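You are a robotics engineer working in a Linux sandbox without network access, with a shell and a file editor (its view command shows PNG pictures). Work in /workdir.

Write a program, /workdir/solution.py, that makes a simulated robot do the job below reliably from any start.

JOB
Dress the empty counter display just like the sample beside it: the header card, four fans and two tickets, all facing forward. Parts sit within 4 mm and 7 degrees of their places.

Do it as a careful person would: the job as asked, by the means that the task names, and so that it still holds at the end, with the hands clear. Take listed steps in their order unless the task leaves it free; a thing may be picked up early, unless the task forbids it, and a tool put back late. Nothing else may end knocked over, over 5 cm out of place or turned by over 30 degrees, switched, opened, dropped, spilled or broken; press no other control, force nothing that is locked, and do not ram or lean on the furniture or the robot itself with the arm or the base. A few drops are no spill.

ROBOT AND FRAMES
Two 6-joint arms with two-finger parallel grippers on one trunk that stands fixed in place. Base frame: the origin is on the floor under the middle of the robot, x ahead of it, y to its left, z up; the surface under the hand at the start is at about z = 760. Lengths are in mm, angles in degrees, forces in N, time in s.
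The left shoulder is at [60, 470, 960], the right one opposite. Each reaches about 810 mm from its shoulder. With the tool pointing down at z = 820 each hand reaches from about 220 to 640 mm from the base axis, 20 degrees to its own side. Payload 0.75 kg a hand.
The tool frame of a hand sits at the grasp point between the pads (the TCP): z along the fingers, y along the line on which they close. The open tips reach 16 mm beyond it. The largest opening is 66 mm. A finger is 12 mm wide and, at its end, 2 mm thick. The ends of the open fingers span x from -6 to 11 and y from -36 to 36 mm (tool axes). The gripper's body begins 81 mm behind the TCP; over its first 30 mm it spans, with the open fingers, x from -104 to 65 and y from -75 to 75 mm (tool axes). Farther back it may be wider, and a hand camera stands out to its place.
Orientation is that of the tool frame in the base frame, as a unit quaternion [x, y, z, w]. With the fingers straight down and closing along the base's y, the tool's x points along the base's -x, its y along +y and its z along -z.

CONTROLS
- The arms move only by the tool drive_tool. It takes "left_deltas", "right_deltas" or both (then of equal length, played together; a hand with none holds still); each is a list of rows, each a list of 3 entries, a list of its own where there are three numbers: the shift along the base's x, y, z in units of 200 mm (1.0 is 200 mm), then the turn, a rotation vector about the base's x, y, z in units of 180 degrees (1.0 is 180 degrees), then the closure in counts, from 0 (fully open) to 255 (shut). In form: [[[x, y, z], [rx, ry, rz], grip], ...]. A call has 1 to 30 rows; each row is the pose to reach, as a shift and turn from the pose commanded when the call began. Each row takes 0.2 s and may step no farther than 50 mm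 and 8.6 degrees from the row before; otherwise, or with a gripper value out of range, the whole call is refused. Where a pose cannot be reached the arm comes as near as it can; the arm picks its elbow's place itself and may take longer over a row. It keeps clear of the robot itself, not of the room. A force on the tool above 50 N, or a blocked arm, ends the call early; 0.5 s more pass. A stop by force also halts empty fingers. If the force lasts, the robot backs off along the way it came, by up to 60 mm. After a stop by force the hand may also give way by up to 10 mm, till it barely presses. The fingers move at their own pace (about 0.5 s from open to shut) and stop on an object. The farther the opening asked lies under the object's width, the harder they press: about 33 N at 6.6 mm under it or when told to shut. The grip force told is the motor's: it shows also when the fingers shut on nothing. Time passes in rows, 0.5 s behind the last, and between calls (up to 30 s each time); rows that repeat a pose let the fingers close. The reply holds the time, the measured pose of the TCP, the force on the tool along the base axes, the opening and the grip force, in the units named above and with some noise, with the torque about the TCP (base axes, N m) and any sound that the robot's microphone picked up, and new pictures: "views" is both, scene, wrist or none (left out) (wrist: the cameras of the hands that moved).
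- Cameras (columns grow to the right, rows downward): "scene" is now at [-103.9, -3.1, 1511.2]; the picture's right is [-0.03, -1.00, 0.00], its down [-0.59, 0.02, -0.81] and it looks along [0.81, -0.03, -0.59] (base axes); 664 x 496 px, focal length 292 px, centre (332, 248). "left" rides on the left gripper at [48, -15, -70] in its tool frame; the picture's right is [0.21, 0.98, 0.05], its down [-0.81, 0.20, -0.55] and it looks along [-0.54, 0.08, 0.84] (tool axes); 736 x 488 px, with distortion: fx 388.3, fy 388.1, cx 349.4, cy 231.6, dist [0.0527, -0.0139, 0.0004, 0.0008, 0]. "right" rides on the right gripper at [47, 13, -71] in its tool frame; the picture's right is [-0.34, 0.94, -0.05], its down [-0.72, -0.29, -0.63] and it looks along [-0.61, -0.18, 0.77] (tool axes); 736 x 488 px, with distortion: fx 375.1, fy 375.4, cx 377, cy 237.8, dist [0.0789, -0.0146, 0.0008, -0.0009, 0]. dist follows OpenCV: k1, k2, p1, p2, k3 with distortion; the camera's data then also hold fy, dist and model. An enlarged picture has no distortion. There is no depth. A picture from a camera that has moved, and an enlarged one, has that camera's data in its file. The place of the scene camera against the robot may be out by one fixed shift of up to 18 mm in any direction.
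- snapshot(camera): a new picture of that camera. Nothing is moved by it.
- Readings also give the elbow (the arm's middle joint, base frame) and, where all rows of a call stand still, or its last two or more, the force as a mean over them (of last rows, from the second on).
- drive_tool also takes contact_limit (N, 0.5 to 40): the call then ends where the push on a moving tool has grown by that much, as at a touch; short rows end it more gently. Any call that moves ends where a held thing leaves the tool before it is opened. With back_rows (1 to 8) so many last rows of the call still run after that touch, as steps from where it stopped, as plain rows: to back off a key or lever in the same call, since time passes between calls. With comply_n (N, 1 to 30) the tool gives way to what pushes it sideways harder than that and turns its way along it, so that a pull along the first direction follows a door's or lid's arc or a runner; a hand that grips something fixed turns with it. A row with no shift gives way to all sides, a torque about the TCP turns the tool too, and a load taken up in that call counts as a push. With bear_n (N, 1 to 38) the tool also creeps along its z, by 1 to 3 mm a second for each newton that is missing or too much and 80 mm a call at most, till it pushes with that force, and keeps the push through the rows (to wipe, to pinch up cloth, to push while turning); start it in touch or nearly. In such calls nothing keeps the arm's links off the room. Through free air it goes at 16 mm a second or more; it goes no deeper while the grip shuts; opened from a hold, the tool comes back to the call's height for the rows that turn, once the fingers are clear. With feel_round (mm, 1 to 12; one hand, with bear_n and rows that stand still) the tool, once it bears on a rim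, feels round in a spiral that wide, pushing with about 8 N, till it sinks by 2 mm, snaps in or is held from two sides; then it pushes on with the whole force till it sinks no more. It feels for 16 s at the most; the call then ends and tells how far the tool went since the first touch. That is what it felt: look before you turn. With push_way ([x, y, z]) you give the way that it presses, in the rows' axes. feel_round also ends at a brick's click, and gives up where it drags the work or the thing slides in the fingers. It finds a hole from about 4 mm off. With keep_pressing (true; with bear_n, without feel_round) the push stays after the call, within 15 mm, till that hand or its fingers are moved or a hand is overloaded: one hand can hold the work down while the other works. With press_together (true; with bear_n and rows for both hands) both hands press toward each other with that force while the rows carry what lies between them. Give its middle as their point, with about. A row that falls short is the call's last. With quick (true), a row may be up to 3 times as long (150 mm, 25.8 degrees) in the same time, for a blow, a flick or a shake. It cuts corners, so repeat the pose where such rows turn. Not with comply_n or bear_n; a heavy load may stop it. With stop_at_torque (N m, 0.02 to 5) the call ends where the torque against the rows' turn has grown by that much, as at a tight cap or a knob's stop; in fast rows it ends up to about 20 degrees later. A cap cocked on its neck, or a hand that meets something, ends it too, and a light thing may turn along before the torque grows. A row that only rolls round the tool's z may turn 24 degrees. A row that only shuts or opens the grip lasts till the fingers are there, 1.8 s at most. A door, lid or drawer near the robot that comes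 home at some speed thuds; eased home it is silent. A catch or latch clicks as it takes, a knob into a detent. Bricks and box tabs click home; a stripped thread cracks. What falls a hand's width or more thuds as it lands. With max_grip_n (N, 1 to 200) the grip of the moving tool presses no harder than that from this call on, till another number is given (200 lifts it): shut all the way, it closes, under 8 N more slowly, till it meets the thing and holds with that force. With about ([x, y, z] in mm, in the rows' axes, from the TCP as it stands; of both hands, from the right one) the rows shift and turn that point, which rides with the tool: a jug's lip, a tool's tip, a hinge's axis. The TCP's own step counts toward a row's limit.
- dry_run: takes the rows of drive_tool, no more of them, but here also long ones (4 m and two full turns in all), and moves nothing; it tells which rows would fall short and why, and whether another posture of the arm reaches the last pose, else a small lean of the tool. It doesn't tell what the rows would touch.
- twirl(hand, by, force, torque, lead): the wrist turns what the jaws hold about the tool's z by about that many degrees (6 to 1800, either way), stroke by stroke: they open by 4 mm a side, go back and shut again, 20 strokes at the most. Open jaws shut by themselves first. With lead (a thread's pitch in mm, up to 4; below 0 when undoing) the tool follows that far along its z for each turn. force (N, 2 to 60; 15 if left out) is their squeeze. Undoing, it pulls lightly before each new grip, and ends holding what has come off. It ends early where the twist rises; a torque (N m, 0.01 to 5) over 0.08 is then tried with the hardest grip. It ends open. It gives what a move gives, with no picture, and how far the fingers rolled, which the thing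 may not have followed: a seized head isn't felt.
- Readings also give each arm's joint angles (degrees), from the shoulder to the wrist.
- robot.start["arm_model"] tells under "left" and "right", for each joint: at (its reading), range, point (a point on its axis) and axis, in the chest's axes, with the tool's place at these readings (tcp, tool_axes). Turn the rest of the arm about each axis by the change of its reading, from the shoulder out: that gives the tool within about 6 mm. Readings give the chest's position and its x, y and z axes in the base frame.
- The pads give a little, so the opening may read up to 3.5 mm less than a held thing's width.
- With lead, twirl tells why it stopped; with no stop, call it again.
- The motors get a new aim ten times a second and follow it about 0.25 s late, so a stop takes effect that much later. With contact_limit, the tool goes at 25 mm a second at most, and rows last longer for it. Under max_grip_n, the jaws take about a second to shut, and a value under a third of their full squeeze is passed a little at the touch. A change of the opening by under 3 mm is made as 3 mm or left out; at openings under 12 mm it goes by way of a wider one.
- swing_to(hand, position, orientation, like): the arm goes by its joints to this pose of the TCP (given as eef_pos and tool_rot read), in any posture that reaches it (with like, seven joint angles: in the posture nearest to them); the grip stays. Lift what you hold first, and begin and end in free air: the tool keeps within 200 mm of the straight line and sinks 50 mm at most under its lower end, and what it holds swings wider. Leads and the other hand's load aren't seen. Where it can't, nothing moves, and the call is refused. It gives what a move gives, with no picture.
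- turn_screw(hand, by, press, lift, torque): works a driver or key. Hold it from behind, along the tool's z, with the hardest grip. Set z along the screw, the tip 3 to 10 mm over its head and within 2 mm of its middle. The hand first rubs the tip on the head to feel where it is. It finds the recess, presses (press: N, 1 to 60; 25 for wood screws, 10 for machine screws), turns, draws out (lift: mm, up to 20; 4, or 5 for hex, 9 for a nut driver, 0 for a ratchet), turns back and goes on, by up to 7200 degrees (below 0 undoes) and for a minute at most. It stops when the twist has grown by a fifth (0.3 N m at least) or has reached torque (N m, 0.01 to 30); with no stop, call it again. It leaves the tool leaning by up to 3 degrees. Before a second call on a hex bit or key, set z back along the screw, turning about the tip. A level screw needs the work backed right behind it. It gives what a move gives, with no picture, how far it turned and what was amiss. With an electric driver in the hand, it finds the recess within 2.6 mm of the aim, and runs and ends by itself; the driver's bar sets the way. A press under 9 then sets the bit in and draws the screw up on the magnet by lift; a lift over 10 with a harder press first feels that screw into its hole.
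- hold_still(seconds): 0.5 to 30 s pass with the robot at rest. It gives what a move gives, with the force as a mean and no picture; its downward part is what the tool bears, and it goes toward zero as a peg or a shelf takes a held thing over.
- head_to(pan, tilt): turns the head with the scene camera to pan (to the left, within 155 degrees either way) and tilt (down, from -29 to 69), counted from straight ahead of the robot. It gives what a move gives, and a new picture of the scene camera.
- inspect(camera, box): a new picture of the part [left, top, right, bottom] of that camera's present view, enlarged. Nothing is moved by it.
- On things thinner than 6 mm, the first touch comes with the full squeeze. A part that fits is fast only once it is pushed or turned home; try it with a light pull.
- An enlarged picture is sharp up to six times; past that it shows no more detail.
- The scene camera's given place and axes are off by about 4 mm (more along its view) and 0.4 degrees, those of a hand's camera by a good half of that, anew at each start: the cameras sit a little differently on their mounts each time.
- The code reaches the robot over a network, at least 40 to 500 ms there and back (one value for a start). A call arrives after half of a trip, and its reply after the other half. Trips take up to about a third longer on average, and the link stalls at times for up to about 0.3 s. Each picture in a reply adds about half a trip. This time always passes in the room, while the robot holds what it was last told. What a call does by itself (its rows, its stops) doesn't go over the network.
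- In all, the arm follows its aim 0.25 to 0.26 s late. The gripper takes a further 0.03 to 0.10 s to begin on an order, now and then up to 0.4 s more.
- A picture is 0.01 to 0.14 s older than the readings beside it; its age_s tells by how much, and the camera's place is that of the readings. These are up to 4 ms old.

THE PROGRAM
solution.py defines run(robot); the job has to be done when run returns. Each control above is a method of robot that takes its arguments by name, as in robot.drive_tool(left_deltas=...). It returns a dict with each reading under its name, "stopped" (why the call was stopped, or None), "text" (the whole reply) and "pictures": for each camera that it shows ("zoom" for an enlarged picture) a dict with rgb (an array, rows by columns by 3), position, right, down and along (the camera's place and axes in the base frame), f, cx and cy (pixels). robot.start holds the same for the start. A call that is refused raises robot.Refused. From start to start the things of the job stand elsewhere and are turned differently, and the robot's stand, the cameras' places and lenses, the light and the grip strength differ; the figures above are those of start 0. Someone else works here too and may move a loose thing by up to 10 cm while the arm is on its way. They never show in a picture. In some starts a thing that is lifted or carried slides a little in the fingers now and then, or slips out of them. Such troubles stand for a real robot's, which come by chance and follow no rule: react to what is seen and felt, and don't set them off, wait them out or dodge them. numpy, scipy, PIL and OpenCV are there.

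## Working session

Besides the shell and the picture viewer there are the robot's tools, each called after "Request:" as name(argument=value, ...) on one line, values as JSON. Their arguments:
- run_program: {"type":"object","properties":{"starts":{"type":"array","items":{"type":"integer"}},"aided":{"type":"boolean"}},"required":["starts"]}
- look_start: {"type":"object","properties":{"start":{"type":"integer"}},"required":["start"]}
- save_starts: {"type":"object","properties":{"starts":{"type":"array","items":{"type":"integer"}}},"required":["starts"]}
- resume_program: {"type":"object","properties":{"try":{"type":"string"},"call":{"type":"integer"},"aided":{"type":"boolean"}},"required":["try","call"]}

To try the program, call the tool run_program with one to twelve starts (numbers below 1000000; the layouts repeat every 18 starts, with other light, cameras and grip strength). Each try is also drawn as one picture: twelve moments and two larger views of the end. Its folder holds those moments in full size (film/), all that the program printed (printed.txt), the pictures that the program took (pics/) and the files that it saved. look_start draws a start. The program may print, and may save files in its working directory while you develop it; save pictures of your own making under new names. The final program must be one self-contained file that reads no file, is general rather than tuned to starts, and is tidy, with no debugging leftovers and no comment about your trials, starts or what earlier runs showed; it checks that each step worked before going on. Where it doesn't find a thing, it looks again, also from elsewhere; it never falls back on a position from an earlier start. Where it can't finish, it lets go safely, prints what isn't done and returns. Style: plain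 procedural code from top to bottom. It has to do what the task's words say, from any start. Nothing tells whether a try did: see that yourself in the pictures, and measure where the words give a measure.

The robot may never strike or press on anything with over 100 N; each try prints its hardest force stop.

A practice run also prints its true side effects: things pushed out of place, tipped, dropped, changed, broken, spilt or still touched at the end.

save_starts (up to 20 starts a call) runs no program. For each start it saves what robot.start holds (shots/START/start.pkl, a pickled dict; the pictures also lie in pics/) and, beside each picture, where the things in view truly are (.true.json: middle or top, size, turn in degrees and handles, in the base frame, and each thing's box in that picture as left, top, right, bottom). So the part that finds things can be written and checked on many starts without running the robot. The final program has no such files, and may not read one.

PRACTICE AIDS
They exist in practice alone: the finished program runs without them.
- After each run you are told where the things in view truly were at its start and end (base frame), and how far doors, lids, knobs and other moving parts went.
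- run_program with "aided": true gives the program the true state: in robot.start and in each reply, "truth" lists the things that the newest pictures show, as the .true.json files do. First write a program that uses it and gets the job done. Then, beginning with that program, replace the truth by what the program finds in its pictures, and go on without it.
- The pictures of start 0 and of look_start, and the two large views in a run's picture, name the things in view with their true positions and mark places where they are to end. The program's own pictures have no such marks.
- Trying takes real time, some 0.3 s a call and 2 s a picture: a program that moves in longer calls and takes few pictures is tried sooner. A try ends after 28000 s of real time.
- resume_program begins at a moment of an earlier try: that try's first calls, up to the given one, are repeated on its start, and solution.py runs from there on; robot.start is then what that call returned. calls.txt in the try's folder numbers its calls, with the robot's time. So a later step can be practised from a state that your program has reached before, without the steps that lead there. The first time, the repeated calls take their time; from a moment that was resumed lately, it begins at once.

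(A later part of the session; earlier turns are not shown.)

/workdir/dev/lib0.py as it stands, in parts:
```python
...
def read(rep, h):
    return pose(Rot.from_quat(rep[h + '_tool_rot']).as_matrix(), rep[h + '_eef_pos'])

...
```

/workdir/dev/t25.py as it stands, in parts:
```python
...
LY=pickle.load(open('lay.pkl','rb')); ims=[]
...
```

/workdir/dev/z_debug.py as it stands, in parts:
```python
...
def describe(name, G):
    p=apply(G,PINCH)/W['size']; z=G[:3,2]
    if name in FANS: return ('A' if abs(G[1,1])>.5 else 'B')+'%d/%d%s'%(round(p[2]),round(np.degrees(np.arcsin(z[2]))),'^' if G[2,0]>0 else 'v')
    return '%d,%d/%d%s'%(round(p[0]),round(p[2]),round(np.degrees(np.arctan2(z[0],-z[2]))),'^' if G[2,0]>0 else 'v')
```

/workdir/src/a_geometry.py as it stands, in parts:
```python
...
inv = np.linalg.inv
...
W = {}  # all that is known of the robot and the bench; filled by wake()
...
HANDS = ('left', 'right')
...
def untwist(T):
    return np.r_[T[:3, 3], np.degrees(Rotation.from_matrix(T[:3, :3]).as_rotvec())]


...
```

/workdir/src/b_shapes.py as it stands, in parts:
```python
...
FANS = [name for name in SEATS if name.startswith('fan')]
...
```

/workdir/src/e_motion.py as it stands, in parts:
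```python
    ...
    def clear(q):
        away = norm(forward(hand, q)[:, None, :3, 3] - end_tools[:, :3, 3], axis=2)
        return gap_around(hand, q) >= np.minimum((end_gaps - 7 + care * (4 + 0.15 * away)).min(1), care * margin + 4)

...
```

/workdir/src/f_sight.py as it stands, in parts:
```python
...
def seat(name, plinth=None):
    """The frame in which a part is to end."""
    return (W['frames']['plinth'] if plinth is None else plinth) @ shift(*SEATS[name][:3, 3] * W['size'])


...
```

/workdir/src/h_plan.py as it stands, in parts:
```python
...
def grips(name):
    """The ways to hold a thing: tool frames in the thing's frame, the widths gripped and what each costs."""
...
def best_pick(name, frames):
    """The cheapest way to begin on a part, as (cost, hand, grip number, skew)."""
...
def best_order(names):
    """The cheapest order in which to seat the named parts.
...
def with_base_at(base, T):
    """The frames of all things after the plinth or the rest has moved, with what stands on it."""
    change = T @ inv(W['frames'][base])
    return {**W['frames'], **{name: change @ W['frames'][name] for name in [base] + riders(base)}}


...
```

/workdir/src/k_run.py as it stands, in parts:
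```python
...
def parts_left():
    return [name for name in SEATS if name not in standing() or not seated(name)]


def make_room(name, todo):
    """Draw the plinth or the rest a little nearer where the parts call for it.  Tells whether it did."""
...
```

```bash
cd /workdir && cat src/a_geometry.py src/b_shapes.py; cat dev/t27.py; cat dev/go.py; cat build.py; cat dev/env.py
```

```text
"""Dress the empty counter display like the sample: header card, four fans and two tickets.

The things are found by fitting simple solid models to the edges in the pictures.  The arms are first
calibrated on what stands on the bench.  Each part is then taken by its faces, passed from hand to hand
where reach or grip call for it, lined up over its seat by sight, lowered, let go and checked.
Lengths are in mm.  A thing's own axes are x to the right, y to the back and z up, seen from its front.
"""
import functools
import itertools
import re
from collections import Counter
from contextlib import suppress

import cv2
import numpy as np
from scipy.ndimage import map_coordinates
from scipy.sparse.csgraph import dijkstra
from scipy.spatial import ConvexHull
from scipy.spatial.transform import Rotation

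inv = np.linalg.inv
norm = np.linalg.norm

W = {}  # all that is known of the robot and the bench; filled by wake()


class Setback(Exception):
    """A step did not work out."""


# ---------------------------------------------------------------- frames and arm kinematics

HANDS = ('left', 'right')
OTHER = {'left': 'right', 'right': 'left'}
SIDE = {'left': 1.0, 'right': -1.0}
SHOULDER = {'left': np.array([60.0, 470.0, 960.0]), 'right': np.array([60.0, -470.0, 960.0])}
UPPER_ARM, FOREARM, WRIST_TO_TCP, BEND = 305.9, 300.0, 199.75, np.radians(11.23)
LIMITS = np.radians([[-120, 120], [-95, 65], [24, 162], [-166, 166], [12, 120], [-166, 166]])
TIP, PINCH = np.array([2.5, 0.0, 16.0]), np.array([2.5, 0.0, 12.0])


def unit(v):
    return np.asarray(v, float) / norm(v)


def pose(R, p):
    T = np.eye(4)
    T[:3, :3], T[:3, 3] = R, p
    return T


def shift(x, y, z):
    return pose(np.eye(3), [x, y, z])


def spin(axis, angle):
    """Rotation matrices about a coordinate axis (0, 1 or 2), for angles in radians."""
    angle = np.asarray(angle, float)
    R = np.zeros(angle.shape + (3, 3))
    i, j = (axis + 1) % 3, (axis + 2) % 3
    R[..., axis, axis] = 1
    R[..., i, i] = R[..., j, j] = np.cos(angle)
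    R[..., j, i] = np.sin(angle)
    R[..., i, j] = -R[..., j, i]
    return R


def turn(axis, degrees):
    return pose(spin('xyz'.index(axis), np.radians(degrees)), 0)


def twist(x):
    """The frame for a shift (mm) and a rotation vector (degrees)."""
    return pose(cv2.Rodrigues(np.radians(np.asarray(x[3:6], float)))[0], x[:3])


def untwist(T):
    return np.r_[T[:3, 3], np.degrees(Rotation.from_matrix(T[:3, :3]).as_rotvec())]


def scaled(s):
    return np.diag([s, s, s, 1.0])


def apply(T, points):
    return np.asarray(points, float) @ T[:3, :3].T + T[:3, 3]


def between(A, B, t):
    return A @ twist(t * untwist(inv(A) @ B))


def apart(A, B):
    """Distance (mm) and angle (degrees) between two frames."""
    d = untwist(inv(A) @ B)
    return norm(d[:3]), norm(d[3:])


def arm_frames(hand, q):
    """Elbow, wrist and tool frame for joint angles q, or for a whole array of them."""
    q = np.asarray(q, float)
    R = spin(2, q[..., 0])
    elbow = SHOULDER[hand] + (R @ spin(1, q[..., 1] + BEND))[..., 2] * UPPER_ARM
    R = R @ spin(1, q[..., 1] + q[..., 2])
    wrist = elbow + R[..., 2] * FOREARM
    R = R @ spin(2, q[..., 3]) @ spin(1, q[..., 4]) @ spin(2, q[..., 5])
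    T = np.zeros(q.shape[:-1] + (4, 4))
    T[..., :3, :3], T[..., :3, 3], T[..., 3, 3] = R, wrist + R[..., 2] * WRIST_TO_TCP, 1
    return elbow, wrist, T


def forward(hand, q):
    return arm_frames(hand, q)[2]


def inverse(hand, T):
    """Joint angles, elbow up, for one tool frame or an array of them."""
    w = T[..., :3, 3] - WRIST_TO_TCP * T[..., :3, 2] - SHOULDER[hand]
    fold = np.arccos(np.clip(((w ** 2).sum(-1) - UPPER_ARM ** 2 - FOREARM ** 2) / (2 * UPPER_ARM * FOREARM), -1, 1))
    waist = np.arctan2(w[..., 1], w[..., 0])
    lean = (np.arctan2(np.hypot(w[..., 0], w[..., 1]), w[..., 2])
            - np.arctan2(FOREARM * np.sin(fold), UPPER_ARM + FOREARM * np.cos(fold)))
    M = np.swapaxes(spin(2, waist) @ spin(1, lean + fold), -1, -2) @ T[..., :3, :3]
    return np.stack([waist, lean - BEND, fold + BEND, np.arctan2(M[..., 1, 2], M[..., 0, 2]),
                     np.arccos(np.clip(M[..., 2, 2], -1, 1)), np.arctan2(M[..., 2, 1], -M[..., 2, 0])], -1)


def joint_room(q):
    """Degrees left to the nearest joint limit; below zero the pose is out of reach."""
    return np.degrees(np.minimum(q - LIMITS[:, 0], LIMITS[:, 1] - q).min(-1))


# ---------------------------------------------------------------- shapes of the things, at their nominal size

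BENCH_COLOUR = (50, 70, 55)
FLOOR = 12.0
SEATS = {'card': shift(0, 44, FLOOR),
         'fan 1': shift(-99, -4, FLOOR), 'fan 2': shift(-33, -4, FLOOR),
         'fan 3': shift(33, -4, FLOOR), 'fan 4': shift(99, -4, FLOOR),
         'ticket 1': shift(-66, -37.9, FLOOR), 'ticket 2': shift(66, -37.9, FLOOR)}
SEAT_DEPTH = {'card': 28.0, 'fan': 28.0, 'ticket': 14.0}
BASES = ('plinth', 'rest')
FANS = [name for name in SEATS if name.startswith('fan')]
TICKETS = [name for name in SEATS if name.startswith('ticket')]


def kind(name):
    return name.split()[0]


def box(x0, x1, y0, y1, z0, z1):
    return np.array(list(itertools.product((x0, x1), (y0, y1), (z0, z1))), float)


def rounded(width, depth, radius, z):
    """The corners of a level rectangle with rounded corners."""
    return np.array([[sx * (width / 2 - radius) + radius * np.cos(a), sy * (depth / 2 - radius) + radius * np.sin(a), z]
                     for k, (sx, sy) in enumerate([(1, 1), (-1, 1), (-1, -1), (1, -1)])
                     for a in np.linspace(k, k + 1, 3) * np.pi / 2])


def drum(profile, z, sides=32):
    """The corners of a round body along y, from its (radius, y) profile."""
    return np.array([[r * np.cos(a), y, z + r * np.sin(a)] for r, y in profile
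                     for a in np.arange(sides) * 2 * np.pi / sides])


def solid(points, colour, lit=None):
    """A convex solid with the colour of its upright and of its upturned faces.  Without a colour it only hides."""
    points = np.array(points, float)
    hull = ConvexHull(points)
    planes = hull.equations
    edges = [np.delete(hull.simplices[i], k) for i in range(len(planes)) for k, j in enumerate(hull.neighbors[i])
             if j > i and planes[i, :3] @ planes[j, :3] < 0.999]
    colour = np.full(3, np.nan) if colour is None else np.array(colour, float)
    return {'points': points, 'edges': np.array(edges), 'colour': colour,
            'lit': np.minimum(1.4 * colour, 255) if lit is None else np.array(lit, float),
            'planes': planes[np.unique(np.round(planes, 3) + 0.0, axis=0, return_index=True)[1]]}


def moved(solids, T):
    return [solid(apply(T, s['points']), s['colour'], s['lit']) for s in solids]


def plinth_shape():
    wall, rim = (165, 163, 155), (250, 250, 250)
    solids = [solid(box(-140, 140, -43.3, 55.2, 0, FLOOR), wall, (190, 188, 182)),
              solid(box(-140, 140, -55, -43.3, 0, 23.7), wall, rim),
              solid(box(-139.5, 139.5, -55.3, -55, 0.3, 23.4), (140, 50, 30))]
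    for seat, outer, inner, thick, mouth, gap in (('card', 125.5, 121.2, 6.4, 3.25, 2.4),
                                                  ('ticket 1', 26.2, 23.4, 4.4, 2.3, 1.4),
                                                  ('ticket 2', 26.2, 23.4, 4.4, 2.3, 1.4)):
        top = SEAT_DEPTH[kind(seat)]
        for k in (1, -1):
            lead_in = [[x, k * y, z] for x in (-inner, inner)
                       for y, z in ((mouth, 0), (mouth, top), (gap, top - 1.6), (gap, 0))]
            solids += moved([solid(box(-inner, inner, k * mouth, k * thick, 0, top), wall, rim),
                             solid(box(k * inner, k * outer, -thick, thick, 0, top), wall, rim),
                             solid(lead_in, (90, 88, 85), rim)], SEATS[seat])
    for seat in FANS:
        for profile, colour in (([(0, 0), (0, 28), (3.1, 28), (3.1, 0)], wall),
                                ([(3.1, 0), (3.1, 28), (5.1, 26), (5.1, 0)], (115, 113, 108))):
            rings = apply(SEATS[seat], [rounded(51.5 - 2 * d, 35.5 - 2 * d, 7.4 - d, z) for d, z in profile])
            solids += [solid(np.concatenate([rings[:, i], rings[:, i - 1]]), colour, rim) for i in range(12)]
        solids.append(solid(apply(SEATS[seat], box(-21, 21, -13, 13, 0, 0.2)), (115, 113, 108), (115, 113, 108)))
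    return solids


def rest_shape():
    return [solid(box(*size), (110, 70, 35), (175, 120, 75)) for size in (
        (-110, 110, -55, 55, 0, 9.6), (-100, 100, 27.5, 37.5, 9.6, 33.8), (-100, 100, 42.5, 52.5, 9.6, 33.8),
        (-90, 90, -45, -39.7, 9.6, 21.8), (-90, 90, -36.9, -31.6, 9.6, 21.8))]


def card_shape():
    return [solid(box(-120, 120, -1.95, 2, 0, 235), (160, 120, 80)),
            solid(box(-120, 120, -2, -1.95, 0, 183.3), (200, 190, 170)),
            solid(box(-120, 120, -2, -1.95, 183.3, 235), (215, 85, 35))]


def ticket_shape(colour):
    return [solid(box(-22.5, 22.5, -1, 1, 0, 42), colour)]


def fan_shape(colour):
    grey = (115, 115, 125)
    handle = [rounded(39.7 - 2 * d, 24 - 2 * d, 4.3, z) for d, z in ((1.7, 0), (0, 2), (0, 111.2), (2.2, 117.8))]
    return [solid(np.concatenate(handle), colour),
            solid(drum([(28, -20.9), (28, 27), (25.5, 29.5)], 145), colour),
            solid(drum([(28, -20.9), (28, -28.2), (26.7, -29.5)], 145), grey),
            solid(drum([(22, -29.6), (22, -28.5)], 145, 24), (35, 30, 30)),
            solid(box(-19.95, 19.95, -7, 7, 9.8, 94.8), grey),
            solid(drum([(6, -12.3), (6, 0)], 74.6, 10), grey)]


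def sample_shape():
    solids = plinth_shape() + moved(card_shape(), SEATS['card'])
    solids.append(solid(box(-75, 75, 44, 48, 240, 295), None))
    for seat in FANS:
        solids += moved(fan_shape((150, 145, 135))[1:4] + fan_shape(None)[:1], SEATS[seat])
    for seat in TICKETS:
        solids += moved(ticket_shape(None), SEATS[seat])
    return solids


def fingertips_shape(opening):
    tips = [solid([[x, k * (opening / 2 + y), z] for xs, ys, z in (((-1.3, 8.7), (0.06, 1.86), 15.8), ((-13.4, 16.5), (3.2, 15.3), -20.2))
                   for x in xs for y in ys], (0, 0, 0)) for k in (1, -1)]
    return tips + [solid(box(-16, 26, k * (opening / 2 - 3), k * (opening / 2 + 16), -23, -18), None) for k in (1, -1)]


def gripper_shape(opening):
    half = opening / 2
    parts = [box(-27, 37, -77, 77, -114, -82), box(-106, -30, -24, 24, -137, -79), box(38, 62, -24, 24, -84, -60),
             box(-35, 35, -38, 38, -230, -110)]
    for k in (1, -1):
        parts += [box(-15, 37, k * (half + 1), k * (half + 24), -82, -48),
                  [[x, k * (half + y), z] for xs, ys, z in (((-4, 9.5), (-0.3, 3), 16.5), ((-25, 34), (2, 36), -81))
                   for x in xs for y in ys]]
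    return [solid(points, None) for points in parts]


import re
exec(open('t25.py').read().split("if __name__")[0])
for s in map(int,sys.argv[1:]):
    W.clear(); W.update(LY[s]); W['home']=dict(W['frames']); W['held']=dict.fromkeys(HANDS); W['reading']={'clock':0}; t=time.time()
    log=lambda *a:None
    o=''
    for base in BASES:
        names=[n for n in SEATS if base=='plinth' or n in riders(base)]
        r=better_place(base,list(SEATS)); o+=str(access_costs(base,names,W['frames']).round(1))
        if r: o+=' %s %s %s'%(r[1],(r[3]-W['home'][base])[:2,3].round(),untwist(inv(W['home'][base])@r[3])[5].round()); W['frames']=with_base_at(base,r[3]); o+=str(access_costs(base,names,W['frames']).round(1))
    t=time.time()-t; c,order=best_order(list(SEATS),W['frames']); fr=dict(W['frames']); o+='\n    '
    for n in order: b=best_pick(n,fr); o+=' %s:%.1f/%g'%(n[0]+n[-1],b[0],b[3]); fr[n]=seat(n)
    print(s,re.sub(' +',' ',o),round(t),flush=True)
run=guarded(run)
import sys,glob,re
# build.py [final | extra files...]
final=sys.argv[1:]==['final']
s=''.join(open(f).read() for f in sorted(glob.glob('/workdir/src/*.py')))
if final: s=''.join(l for l in s.splitlines(True) if not l.rstrip().endswith('#D')).rstrip()+'\n'
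else: s+=''.join(open(f).read() for f in ['/workdir/dev/z_debug.py']+sys.argv[1:])
open('/workdir/solution.py','w').write(s); compile(s,'solution.py','exec'); print(len(s.splitlines()),'lines')
import glob,json
for f in sorted(glob.glob('/workdir/src/*.py'))+['/workdir/dev/z_debug.py','/workdir/dev/dbg.py']: exec(compile(open(f).read(),f,'exec'))
DBG['save']=False
class _W(dict):
    def __missing__(s,k):
        if k=='failures': return Counter()
        raise KeyError(k)
W=_W()
def loadpic(path):
    d=json.load(open(path[:-4]+'.json')); d['rgb']=cv2.imread(path)[:,:,::-1]; return d
def relab(o):
    if isinstance(o,dict):
        if 'rgb' in o and 'centre' in o: o['lab']=cv2.GaussianBlur(to_lab(o['rgb']),(0,0),0.7)
    elif isinstance(o,list):
        for v in o: relab(v)
def restore(path):
    w,data=pickle.load(open(glob.glob(path)[0],'rb')); W.clear(); W.update(w); W['failures']=Counter(w.get('failures',{})); relab(data)
    W['shapes']={'plinth': plinth_shape(), 'rest': rest_shape(), 'sample': sample_shape(), 'card': card_shape()}
    for n,c in W['colours'].items(): W['shapes'][n]=coloured_shape(n)
    return data
```

```bash
cd /workdir && cp -r src dev/src_025 && cat dev/t25.py | head -40; cat dev/z_debug.py; cat src/f_sight.py src/g_survey.py
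```

```text
exec(open('env.py').read())
LY=pickle.load(open('lay.pkl','rb')); ims=[]
def top(fr,label):
    im=np.full((190,400,3),255,np.uint8); P=lambda p:np.round(np.c_[220-p[:,1]*.3,250-p[:,0]*.3]).astype(np.int32)
    for n,T in fr.items():
        for b in BLOCKS[kind(n)]: cv2.polylines(im,[cv2.convexHull(P(apply(T@scaled(W['size']),box(*b))))],True,(200,0,0) if n=='plinth' else (0,0,0))
        if n in FANS+TICKETS: cv2.putText(im,n[-1],tuple(map(int,P(apply(T,[middle(n)]))[0]+[0,16])),0,.4,(0,0,255))
    cv2.putText(im,label,(2,14),0,.5,(0,120,0)); cv2.rectangle(im,(0,0),(399,189),(150,150,150)); return im
if __name__=='__main__':
  for s in range(18):
    W.clear(); W.update(LY[s]); ims.append(top(W['frames'],'%d %.2f'%(s,W['size'])))
  show(ims,3)
import pickle, time, os, traceback
np.set_printoptions(precision=2, suppress=True, linewidth=200)
DBG = {'t0': time.time(), 'n': 0, 'log': [], 'save': True}
def log(*a):
    DBG['log'].append('%4.0f %4.0f %4.0f #%d ' % (time.time() - DBG['t0'], time.process_time(), W['reading']['clock'], DBG['n']) + ' '.join(str(x) for x in a).replace('np.float64', '').replace('np.float32', ''))
    if DBG['save']: open('dbg.txt', 'a').write(DBG['log'][-1] + '\n')
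    else: print(DBG['log'][-1])
def slim(o):
    if isinstance(o, dict): return {k: slim(v) for k, v in o.items() if k not in ('robot', 'lab', 'shapes', 'pictures') and not (isinstance(k, tuple) and k[0] == 'field')}
    if isinstance(o, (list, tuple)): return [slim(v) for v in o]
    return o
def keep(tag, data):
    if DBG['save']: pickle.dump((slim(W), slim(data)), open('k%03d_%s.pkl' % (DBG['n'], tag), 'wb'))
def draw_fit(view, items):
    im = view['rgb'].copy()
    for T, line in items:
        for p, good in zip(pixels(view, apply(T, line['points'])), confirmed(view, T, line)):
            cv2.circle(im, tuple(int(v) for v in np.clip(np.round(p * 16), -1e6, 1e6)), 12, (0, 90, 255) if good else (255, 0, 255), -1, cv2.LINE_AA, 4)
    return im
def snapshot_fit(views, lines):
    names = list(dict.fromkeys(n for _, n in lines))
    log('  fit', ' '.join('%s/%s %.2f(%d)' % (views[i]['camera'][0], n[0] + n[-1], l['confirmed'].mean(), len(l['confirmed'])) for (i, n), l in lines.items()) if len(names) < 4 else '', '|', ' '.join('%s %.2f' % (n[0] + n[-1], share_seen(lines, n)) for n in names))
    ims = [draw_fit(v, [(in_view(v, n), l) for (j, n), l in lines.items() if j == i]) for i, v in enumerate(views)]
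    DBG['ims'] = ims
    if DBG['save']:
        for i, im in enumerate(ims): cv2.imwrite('fit%03d_%d.jpg' % (DBG['n'], i), im[:, :, ::-1], [1, 92])
    DBG['n'] += 1
def truth_log():
    if 'truth' not in W['robot'].start: return
    import json
    tr = W['robot'].snapshot(camera='scene')['truth']; tr = tr['things'] if isinstance(tr, dict) else tr
    open('truth.txt', 'a').write(json.dumps([W['reading']['clock'], [t for t in tr if t['name'] != 'trim strip']]) + '\n')


def guarded(f):
    def run(robot):
        cv2.setNumThreads(1)
        try: f(robot)
        except Exception: log(traceback.format_exc()); print('EXC')
    return run
def trace(hand, wanted):
    e = forward(hand, W['q'][hand])[:3, 3] - forward(hand, wanted[-1])[:3, 3]
    if DBG['save']: open('trace.txt', 'a').write(f"{W['reading']['clock']:.0f} {hand[0]} step {np.degrees(wanted[-1]-wanted[0])} miss {np.degrees(wanted[-1]-W['q'][hand])} mm {e} lead {np.degrees(W['lead'][hand])}\n")
def describe(name, G):
    p=apply(G,PINCH)/W['size']; z=G[:3,2]
    if name in FANS: return ('A' if abs(G[1,1])>.5 else 'B')+'%d/%d%s'%(round(p[2]),round(np.degrees(np.arcsin(z[2]))),'^' if G[2,0]>0 else 'v')
    return '%d,%d/%d%s'%(round(p[0]),round(p[2]),round(np.degrees(np.arctan2(z[0],-z[2]))),'^' if G[2,0]>0 else 'v')
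# ---------------------------------------------------------------- measuring things and arms by sight

WOBBLE = {'plinth': 0.03, 'rest': 0.03, 'sample': 0.03, 'fan': 1.0, 'card': 1.5, 'ticket': 3.0}


def middle(name):
    """The middle of a thing, in its own frame."""
    blocks = np.reshape(BLOCKS[kind(name)], (-1, 3, 2))
    return (blocks.min((0, 2)) + blocks.max((0, 2))) / 2 * W['size']


def corners(name, T):
    return apply(T @ scaled(W['size']), np.concatenate([box(*block) for block in BLOCKS[kind(name)]]))


def seat(name, plinth=None):
    """The frame in which a part is to end."""
    return (W['frames']['plinth'] if plinth is None else plinth) @ shift(*SEATS[name][:3, 3] * W['size'])


def hand_view(hand):
    view = make_view(W['robot'].snapshot(camera=hand)['pictures'][hand], hand)
    W['q'][hand] = view['q'] = inverse(hand, view['read'] @ inv(W['on tool'][hand]))
    view['trim'] = view['expected trim'] = W['trim'][hand]
    view['slack'] = W['slack'][hand]
    return view


def scene_view(points, border=25):
    """An enlarged picture from the scene camera that takes in the points and a border (mm) round them."""
    wide = W['wide view']
    ahead = apply(inv(camera_frame(wide)), points)
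    uv = pixels(wide, ahead)
    span = np.ptp(uv, axis=0) + 2 * border * wide['f'] / ahead[:, 2].min()
    half = wide['size'] / 2 * np.clip((span / wide['size']).max(), 1 / 6, 0.9)
    centre = np.clip((uv.min(0) + uv.max(0)) / 2, half, wide['size'] - half)
    area = [int(v) for v in np.r_[centre - half, centre + half]]
    return make_view(W['robot'].inspect(camera='scene', box=area)['pictures']['zoom'], 'scene')


def camera_frame(view):
    """Where a view's camera truly was."""
    camera = view['camera']
    on_mount = twist(W['mount'][camera])
    if camera == 'scene':
        return view['read'] @ on_mount
    return forward(camera, view['q'] + W['offset'][camera] + view['trim']) @ W['on tool'][camera] @ on_mount


def in_view(view, name):
    return inv(camera_frame(view)) @ W['frames'][name] @ scaled(W['size'])


def outlines(view, names, margin=0):
    """The outlines of the named things, as far as other things and the hands leave them in sight."""
    bodies = {name: (W['shapes'][name], in_view(view, name)) for name in W['frames']}
    for hand in HANDS:
        T = inv(W['on tool'][hand] @ twist(W['mount'][hand])) if hand == view['camera'] else inv(camera_frame(view)) @ tool(hand)
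        bodies[hand] = (gripper_shape(W['reading'][hand + '_grip_width']), T)
        if hand != view['camera']:
            forearm = np.concatenate([joint + box(-30, 30, -30, 30, -30, 30) for joint in arm_frames(hand, joints(hand))[:2]])
            bodies[hand, 'forearm'] = ([solid(forearm, None)], inv(camera_frame(view)))
    lines = {name: outline(view, *bodies[name], [body for key, body in bodies.items() if key != name], margin=margin)
             for name in names}
    return {name: line for name, line in lines.items() if len(line['points']) >= 6}


def align(view, names, reach, rolls=(0,), nearer=(0,)):
    """Set a hand view's trim roughly: by the turn of the camera that best brings the things onto the picture."""
    camera = camera_frame(view)
    lines = [(in_view(view, name), thinned(line, 150)) for name, line in outlines(view, names, reach / 2).items()]
    if not lines:
        return
    line = {'points': np.concatenate([apply(T, line['points']) for T, line in lines]),
            'directions': np.concatenate([line['directions'] @ T[:3, :3].T for T, line in lines]),
            'steps': np.concatenate([line['steps'] for _, line in lines])}
    best = np.eye(4)
    for share, cell in ((1, 4), (0.4, 2)):
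        trials = [turn('z', roll * share) @ shift(0, 0, -d * share) @ best for roll in rolls for d in nearer]
        (offset, _), best = max(((slide(view, T, line, reach * share, cell), T) for T in trials), key=lambda t: t[0][1])
        best = twist(np.degrees([0, 0, 0, -offset[1], offset[0], 0]) / (1.15 * view['f'])) @ best
    hand = view['camera']
    q = view['q'] + W['offset'][hand]
    view['trim'] = inverse(hand, camera @ inv(best) @ inv(camera) @ forward(hand, q + view['trim'])) - q


def adjust(views, doubt, rounds=((8, 6, 4, 3), (3, 2, 2)), calibrating=False):
    """Fit the frames of things to the views, and with them each hand view's trim.

    doubt gives for each thing how far (mm) it may be from where it is thought to be, and a view's slack how
    far (degrees) its trim may be from the expected one.  When calibrating, the joints' offsets, the cameras'
    mounts, the things' size and the bench's level are fitted too.
    Returns the outline for each view and thing, marked with which of its points are confirmed.
    """
    holder = {name: hand for hand, name in W['held'].items()}
    spreads = {('trim', i): [view.get('slack', 0)] * 6 for i, view in enumerate(views)}
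    for name, d in doubt.items():
        wobble, angle = WOBBLE[kind(name)], np.degrees(d / max(norm(middle(name)), 60))
        if name in holder:
            spreads[name] = [d, min(d, 0.7), d, min(angle, 3), angle, min(angle, 3)]
        else:
            spreads[name] = np.array([d, d, 0.1 + wobble / 4, wobble, wobble, angle]) * (d > 0)
    known = 1.0 if calibrating else 0.0
    spreads.update({('offset', hand): np.array([1, 0.5, 0.5, 3, 3, 3]) * known for hand in HANDS})
    spreads.update({('mount', hand): [0.5 * known] * 3 + [0.1 * known] * 3 for hand in HANDS})
    spreads.update({('mount', 'scene'): [10 * known] * 3 + [0.4 * known] * 3, 'bench': [3 * known, 10 * known]})
    spread = np.concatenate(list(spreads.values()))
    free, cuts = spread > 0, np.cumsum([len(s) for s in spreads.values()])[:-1]
    was, in_hand = dict(W['frames']), dict(W['in hand'])
    size, level, offset, mount = W['size'], W['level'], dict(W['offset']), dict(W['mount'])

    def take_on(x):
        everything = np.zeros(len(spread))
        everything[free] = x
        value = dict(zip(spreads, np.split(everything, cuts)))
        W['size'], W['level'] = size + value['bench'][0] / 100, level + value['bench'][1]
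        W['offset'] = {hand: offset[hand] + np.radians(value['offset', hand]) for hand in HANDS}
        W['mount'] = {camera: mount[camera] + value['mount', camera] for camera in mount}
        for i, view in enumerate(views):
            if view['camera'] in HANDS:
                W['trim'][view['camera']] = view['trim'] = view['expected trim'] + np.radians(value['trim', i])
        for name in doubt:
            if name in holder:
                hand = holder[name]
                W['in hand'][hand] = shift(*PINCH) @ twist(value[name]) @ shift(*-PINCH) @ in_hand[hand]
                W['frames'][name] = tool(hand) @ W['in hand'][hand]
            else:
                pivot = shift(*apply(was[name], middle(name) * (kind(name) == 'fan')))
                W['frames'][name] = shift(0, 0, W['level'] - level) @ pivot @ twist(value[name]) @ inv(pivot) @ was[name]

    def frames(x):
        take_on(x)
        cameras = [inv(camera_frame(view)) for view in views]
        things = {name: W['frames'][name] @ scaled(W['size']) for name in doubt}
        return [cameras[i] @ things[name] for i, name in lines]

    x = np.zeros(len(spread))
    x[:6 * len(views)] = np.degrees([view.get('trim', np.zeros(6)) - view.get('expected trim', 0) for view in views]).ravel()
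    x = x[free]
    for reaches in rounds:
        take_on(x)
        lines = {(i, name): line for i, view in enumerate(views) for name, line in outlines(view, doubt).items()}
        if not lines:
            return {}
        x = refine([(views[i], line) for (i, _), line in lines.items()], frames, x, spread[free], reaches)
    for ((i, _), line), T in zip(lines.items(), frames(x)):
        line['confirmed'] = confirmed(views[i], T, line)
    snapshot_fit(views, lines)  #D
    return lines


def share_seen(lines, *keys):
    """The share of confirmed outline points, of all things or a named one, along the axis that is confirmed worst."""
    lines = [line for pair, line in lines.items() if all(key in pair for key in keys)]
    if not lines:
        return 0.0
    ok, directions = (np.concatenate([line[key] for line in lines]) for key in ('confirmed', 'directions'))
    across = 1 - directions ** 2
    return ((ok @ across + 15 * ok.mean()) / (across.sum(0) + 15)).min()


# ---------------------------------------------------------------- finding the things

ON_ITS_SIDE = shift(0, 0, 24.7) @ turn('y', 86.8) @ shift(0, 0, -86.7)
ON_ITS_BACK = shift(0, 0, 23.5) @ turn('x', -81.5) @ shift(0, 0, -78)
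FAN_STANCES = [ON_ITS_SIDE, ON_ITS_SIDE @ turn('z', 180), ON_ITS_BACK, ON_ITS_BACK @ turn('z', 180), np.eye(4)]
CARD_STANCES = [shift(0, 0, 9.6) @ turn('x', lean) for lean in (-1.4, 1.4)]
FACING_US = range(-135, -44, 3)
HEAD_ANGLES = ((5, 48), (-8, 56))


def part_colour(view, name, T):
    """The colour that a fan's head or a ticket's margin shows in a view, for the part at frame T."""
    ahead = inv(camera_frame(view)) @ T @ scaled(W['size'])
    if name in TICKETS:
        return colour_at(view, ahead, [(x, -1, z) for x in range(-19, 20, 2) for z in range(20, 40, 2)], 0.88)
    x, _, z = inv(ahead)[:3, 3] - [0, 0, 145]
    angles = np.arctan2(z, x) + np.linspace(-0.6, 0.6, 7)
    return colour_at(view, ahead, [(28 * np.cos(a), y, 145 + 28 * np.sin(a)) for a in angles for y in range(-10, 19, 4)], 0.5)


def likeness(a, b):
    """1 for two colours of the same hue, falling toward 0."""
    one, two = (complex(*to_lab(colour)[1:]) for colour in (a, b))
    return np.exp(-(np.angle(one * two.conjugate()) / 0.7) ** 2) * min(2 * abs(one) / (abs(two) + 1), 1)


def coloured_shape(name):
    colour = W['colours'][name]
    return fan_shape(colour * 135 / (colour @ [0.3, 0.6, 0.1])) if name in FANS else ticket_shape(colour * 175 / colour.max())


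def bench_views():
    return [scene_view(np.add([(250, 0, 0), (720, 0, 260), (480, -300, 0), (480, 300, 0)], [0, y, W['level']]))
            for y in (-290, 110, 510)]


def on_the_free_bench(point):
    """Whether a point is on the front part of the bench, and not in the sample."""
    x, y, _ = apply(inv(W['frames']['sample']), point)
    return y < 150 and (abs(x) > 130 or abs(y) > 60)


def candidates(name, views, stances, yaws):
    """Where a thing may be, likeliest first, as (score, frame, size)."""
    found = []
    sizes = [W['size']] if 'plinth' in W['frames'] else np.arange(0.88, 1.15, 0.035)
    for view, stance in itertools.product(views, stances):
        for score, T, size in scan(view, camera_frame(view), W['shapes'][name], stance, W['level'], yaws, sizes):
            like = 2 * likeness(part_colour(view, name, T), W['colours'][name]) if name in FANS else 1
            found.append((score * like * (name not in SEATS or on_the_free_bench(apply(T, middle(name)))), T, size))
    return sorted(found, key=lambda f: -f[0])


def find(name, views, stances=(np.eye(4),)):
    """Find a thing in the views and make sure of it in a close view of its own, which is returned."""
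    for _, T, _ in candidates(name, views, stances, range(0, 360, 8) if name in FANS else FACING_US)[:3]:
        view = scene_view(corners(name, T), 45)
        score, T, size = candidates(name, [view], [shift(*-T[:2, 3], -W['level']) @ T], range(-6, 7, 2))[0]
        log('find', name, round(score, 2), T[:3, 3], round(size, 3))  #D
        if score > (0.35 if 'plinth' not in W['frames'] else 0.2):
            if 'plinth' not in W['frames']:
                W['size'] = size
            W['frames'][name] = T
            return view
    raise Setback(f'the {name} is not to be seen')


def find_near(name, view, frames, reach):
    """Find a thing within reach (mm) of one of the given frames, at the same height."""
    W['frames'][name] = frames[len(frames) // 2]
    camera, best = camera_frame(view), (0.0, None)
    for line, T in itertools.product(outlines(view, [name]).values(), frames):
        ahead = inv(camera) @ T @ scaled(W['size'])
        offset, score = slide(view, ahead, line, reach * view['f'] / ahead[2, 3], 2)
        T = pose(T[:3, :3], on_level(view, camera, pixels(view, ahead[:3, 3]) + offset, T[2, 3]))
        like = likeness(part_colour(view, name, T), W['colours'][name]) if name in W['colours'] else 1
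        best = max(best, (score * like, T), key=lambda b: b[0])
    log('near', name, round(best[0], 2))  #D
    if best[0] < 0.08:
        raise Setback(f'the {name} is not to be seen')
    W['frames'][name] = best[1]


def find_rest_under_card():
    guess = W['frames']['card'] @ shift(0, -40 * W['size'], 0)
    guess = shift(*guess[:2, 3], W['level']) @ turn('z', np.degrees(np.arctan2(guess[1, 0], guess[0, 0])))
    view = scene_view(corners('rest', guess), 45)
    find_near('rest', view, [guess @ turn('z', a) for a in range(-8, 9)], 45)
    return view


def find_on_rest(name, view):
    find_near(name, view, [W['frames']['rest'] @ shift(*np.array([x, -38.3, 9.6]) * W['size']) for x in range(-72, 73, 4)], 2.5)


def survey():
    """Find all things with the scene camera, and read from the sample which colour belongs where."""
    views = bench_views()
    close = {name: find(name, views) for name in ('plinth', 'sample')}
    for name in FANS + TICKETS:
        W['colours'][name] = part_colour(close['sample'], name, seat(name, W['frames']['sample']))
        W['shapes'][name] = coloured_shape(name)
    close.update({name: find(name, views, FAN_STANCES[:1]) for name in FANS})
    close['card'] = find('card', views, CARD_STANCES)
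    close['rest'] = find_rest_under_card()
    for name in TICKETS:
        find_on_rest(name, close['rest'])
    return list(close.values())


def aimed_at(hand, point, direction, distance, roll):
    """The tool frame from which a hand's camera looks along a direction, with a point above the fingers in its picture."""
    z = unit(direction)
    x = unit(np.cross(z, [0, 0, 1]))
    camera = pose(np.column_stack([x, np.cross(z, x), z]), point - distance * z) @ turn('z', roll) @ turn('x', -12)
    return camera @ inv(W['on tool'][hand])


def calibration_postures(hand, count=5):
    """Postures well clear of everything, as unlike as can be, that each show a thing to the hand's camera."""
    random, postures = np.random.default_rng(1), []
    for name in ['plinth', 'plinth', 'sample' if hand == 'left' else 'rest'] * 300:
        point = apply(W['frames'][name], [0, -40, 30])
        direction = spin(2, random.uniform(-0.7, 0.7)) @ unit((point - SHOULDER[hand]) * [1, 0.6, 0]) - [0, 0, random.uniform(0.7, 3)]
        postures.append(inverse(hand, aimed_at(hand, point, direction, random.uniform(240, 380), random.uniform(-75, 75))))
    postures = np.array([q for q in postures if joint_room(q) > 12 and 0.9 < q[2] < 2.4 and np.abs(q[[3, 5]]).max() < 2])
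    postures = postures[gap_to_room(arm_balls(hand, postures, hand_balls(hand)), W['frames']) > 60]
    chosen = [postures[norm(postures - postures.mean(0), axis=1).argmin()]]
    while len(chosen) < count:
        chosen.append(postures[norm((postures[:, None] - chosen) * [2, 2, 2, 1, 1.5, 1], axis=2).min(1).argmax()])
    return chosen[:1] + sorted(chosen[1:], key=lambda q: q[3] + q[5])


def calibrate(scene_views):
    """Find the offsets of the arms' joints and of the cameras' mounts from views of the things on the bench."""
    views = []
    for hand in HANDS:
        for q in calibration_postures(hand):
            travel(hand, q, 50)
            views.append(hand_view(hand))
        travel(hand, PARK[hand], 50)
    keep('cal', (views, scene_views))  #D
    fit_calibration(views, scene_views)


def fit_mount(hand, views):
    """Find where a hand's camera sits from how the open fingertips show in its pictures."""
    def frames(x):
        return [inv(W['on tool'][hand] @ twist(x))] * len(views)

    line = outline(views[0], fingertips_shape(W['reading'][hand + '_grip_width']), inv(W['on tool'][hand]))
    start = np.zeros(6)
    start[:2] = np.median([slide(view, inv(W['on tool'][hand]), line, 24, 2)[0] for view in views], axis=0) * -95 / views[0]['f']
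    W['mount'][hand] = refine([(view, line) for view in views], frames, start, [2, 2, 2.5, 0.01, 0.01, 0.01], (12, 9, 6, 4, 3, 2))
    log('mount', hand, W['mount'][hand], np.mean([confirmed(v, frames(W['mount'][hand])[0], line) for v in views]))  #D


def fit_calibration(views, scene_views):
    for hand in HANDS:
        fit_mount(hand, [view for view in views if view['camera'] == hand])
    good = []
    for view in views:
        align(view, W['frames'], 80, range(-12, 13, 3), (-24, -8, 8, 24))
        view['slack'] = 3.0
        if share_seen(adjust([view], dict.fromkeys(W['frames'], 0), [(20, 16, 12, 9, 6, 4, 3)])) > 0.3:
            good.append(view)
        view['slack'] = SLACK_AFTER_LOOK
    adjust(good + scene_views, dict.fromkeys(W['frames'], 20), [(6, 4, 3), (3, 2, 2)], calibrating=True)
    W['trim'] = {hand: np.zeros(6) for hand in HANDS}


def wake(robot):
    W.clear()
    W.update({'robot': robot, 'size': 1.0, 'level': 760.0, 'frames': {}, 'colours': {}, 'q': {}, 'failures': Counter(), 'draws': Counter(),
              'shapes': {'plinth': plinth_shape(), 'rest': rest_shape(), 'sample': sample_shape(), 'card': card_shape()},
              'mount': {camera: np.zeros(6) for camera in HANDS + ('scene',)}})
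    for key, value in (('offset', np.zeros(6)), ('trim', np.zeros(6)), ('lead', np.zeros(6)), ('held', None), ('in hand', None), ('grip', 0),
                       ('width held', 0), ('release', None), ('slack', SLACK_AFTER_TRAVEL)):
        W[key] = dict.fromkeys(HANDS, value)
    note(robot.start)
    W['aim'] = dict(W['q'])
    W['on tool'] = {hand: inv(tool_as_read(hand)) @ make_view(robot.start['pictures'][hand], hand)['read'] for hand in HANDS}


def turn_head(pan, tilt):
    if W.get('head') != (pan, tilt):
        W['wide view'] = make_view(W['robot'].head_to(pan=pan, tilt=tilt)['pictures']['scene'], 'scene')
        W['head'] = pan, tilt
```

```bash
cd /workdir/dev && export OMP_NUM_THREADS=1 OPENBLAS_NUM_THREADS=1 && nproc && cat > t27.py <<'EOF'
import re,sys
exec(open('t25.py').read().split("if __name__")[0])
for s in map(int,sys.argv[1:]):
    W.clear(); W.update(LY[s]); W['home']=dict(W['frames']); W['held']=dict.fromkeys(HANDS); W['reading']={'clock':0}; t=time.time(); W['draws']=Counter(); W['failures']=Counter()
    log=lambda *a:None
    o=''
    def draw(base,hand,i,T):
        global o
        o+=' [%s %s %s]'%(base[0],(T-W['home'][base])[:2,3].round(),untwist(inv(W['home'][base])@T)[5].round()); W['frames']=with_base_at(base,T)
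    while parts_left():
        todo=parts_left(); n=best_order(todo)[0]
        if make_room(n,todo): continue
        b=best_pick(n,W['frames']); o+=' %s:%.1f/%g'%(n[0]+n[-1],b[0],b[3])+('('+describe(n,grips(n)[0][b[2]])+')' if n in FANS else ''); W['frames']=dict(W['frames']); W['frames'][n]=seat(n)
    print(s,re.sub(' +',' ',o),round(time.time()-t),flush=True)
EOF
time (seq 0 17 | xargs -P 6 -n 1 python3 t27.py | sort -n > plan_old.txt); cat plan_old.txt
```

```text
1
0  [p [-38. 21.] 6.0] t2:10.7/5 t1:6.1/0 [r [-38. 21.] -12.0] f4:10.1/0(A100/30^) f3:3.5/-12(A80/-20v) cd:5.6/0 f1:9.1/-24(A100/0v) f2:5.2/0(A100/0^) 134
1  t2:3.7/2 t1:5.0/0 f4:0.3/0(A80/-30v) f3:0.2/0(A80/-30v) f2:3.8/0(A100/-10v) cd:4.8/0 f1:5.1/0(A60/-10v) 76
2  t1:2.5/2 t2:2.5/3.5 f1:3.1/0(A80/30^) f2:3.5/0(A60/-10v) f3:3.5/0(A60/20^) cd:1.0/0 f4:6.0/0(A100/-10v) 76
3  t1:1.7/2 t2:1.2/2 f1:3.5/0(A60/0^) f2:3.5/0(A60/-20v) f3:3.5/0(A100/0^) cd:2.2/0 f4:6.1/0(A100/-10v) 80
4  t1:8.9/5 t2:5.4/5 [r [ -2. -22.] 24.0] f1:6.3/0(A80/-20^) f3:3.3/0(A80/20v) f2:6.3/0(A80/50v) cd:8.9/0 f4:6.9/0(A80/-30v) 91
5  t2:9.0/5 t1:7.5/2 [r [ -3. -43.] -18.0] f4:0.8/0(A80/-20v) cd:5.2/0 f1:6.3/0(A80/40v) f2:7.2/0(A80/40v) f3:5.3/0(A100/-10v) 92
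6  t1:4.6/0 t2:5.6/2 f4:0.2/0(A80/-20v) [r [-23. -36.] -18.0] f3:0.2/0(A80/-30v) cd:3.9/0 f1:6.2/0(A80/-10^) f2:4.2/0(A100/-10v) 89
7  [p [-38. 21.] 18.0] t2:7.4/3.5 f4:5.5/0(A60/-10^) f3:4.4/-12(A60/-20v) t1:5.2/0 f2:0.3/0(A80/-20^) cd:4.3/0 f1:0.7/0(A80/-30v) 116
8  [p [-23. -36.] 12.0] t1:5.1/2 t2:6.2/2 [r [-2. 22.] -18.0] cd:4.8/0 f4:3.8/0(A80/30v) f2:6.4/0(A100/-10v) f1:7.3/0(A80/-30v) f3:5.2/0(A100/-10v) 115
9  [p [-43. 0.] 12.0] t1:5.4/2 t2:3.4/2 [r [0. 0.] -24.0] cd:4.9/0 f2:6.5/0(A80/-30^) f4:6.2/0(A80/-30v) f3:4.1/0(A80/30v) f1:8.4/24(A100/0v) 128
10  t2:3.7/0 t1:4.7/0 f4:0.3/0(A80/-30v) f3:2.2/0(A80/-30v) cd:5.2/0 f1:6.9/0(A100/0^) f2:7.0/0(A80/30v) 74
11  cd:1.1/0 t1:5.4/0 t2:2.0/0 f1:3.2/0(A80/30^) f3:3.2/0(A80/30v) f2:8.0/0(A80/30v) f4:3.6/0(A60/40^) 44
12  t1:3.7/2 t2:2.9/3.5 cd:1.0/0 f1:3.4/0(A80/30v) f3:4.3/0(A60/0^) f2:5.5/0(A80/50v) f4:3.5/0(A100/-10v) 78
13  t1:7.3/0 t2:3.3/2 cd:10.6/0 f1:6.3/0(A100/10v) f3:6.7/0(A80/-30^) f2:8.3/0(A80/20v) f4:3.9/0(A60/50v) 72
14  [p [-43. 0.] 12.0] t1:8.3/0 t2:9.6/5 [r [ -2. -22.] -24.0] cd:3.9/0 f2:6.3/0(A80/-30v) f1:9.9/12(A100/30^) f4:3.3/0(A80/30v) f3:8.5/-12(A80/30v) 95
15  t1:4.4/0 t2:3.4/2 f3:1.1/0(A80/-30v) cd:10.3/0 f1:3.0/0(A80/30^) f2:6.5/0(A80/30v) f4:4.1/0(A60/20v) 65
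16  t2:7.2/3.5 t1:6.3/2 cd:6.0/0 f2:4.5/0(A80/30v) f4:3.5/0(A60/0v) f1:7.6/0(A80/40^) f3:7.4/0(A80/30v) 63
17  t1:4.6/0 t2:5.7/2 f4:0.3/0(A80/-30v) f2:6.2/0(A100/-10v) cd:5.1/0 f1:7.8/0(A80/-10^) f3:5.1/0(A60/0v) 44
real	4m36.368s
user	8m45.980s
sys	0m14.086s
```

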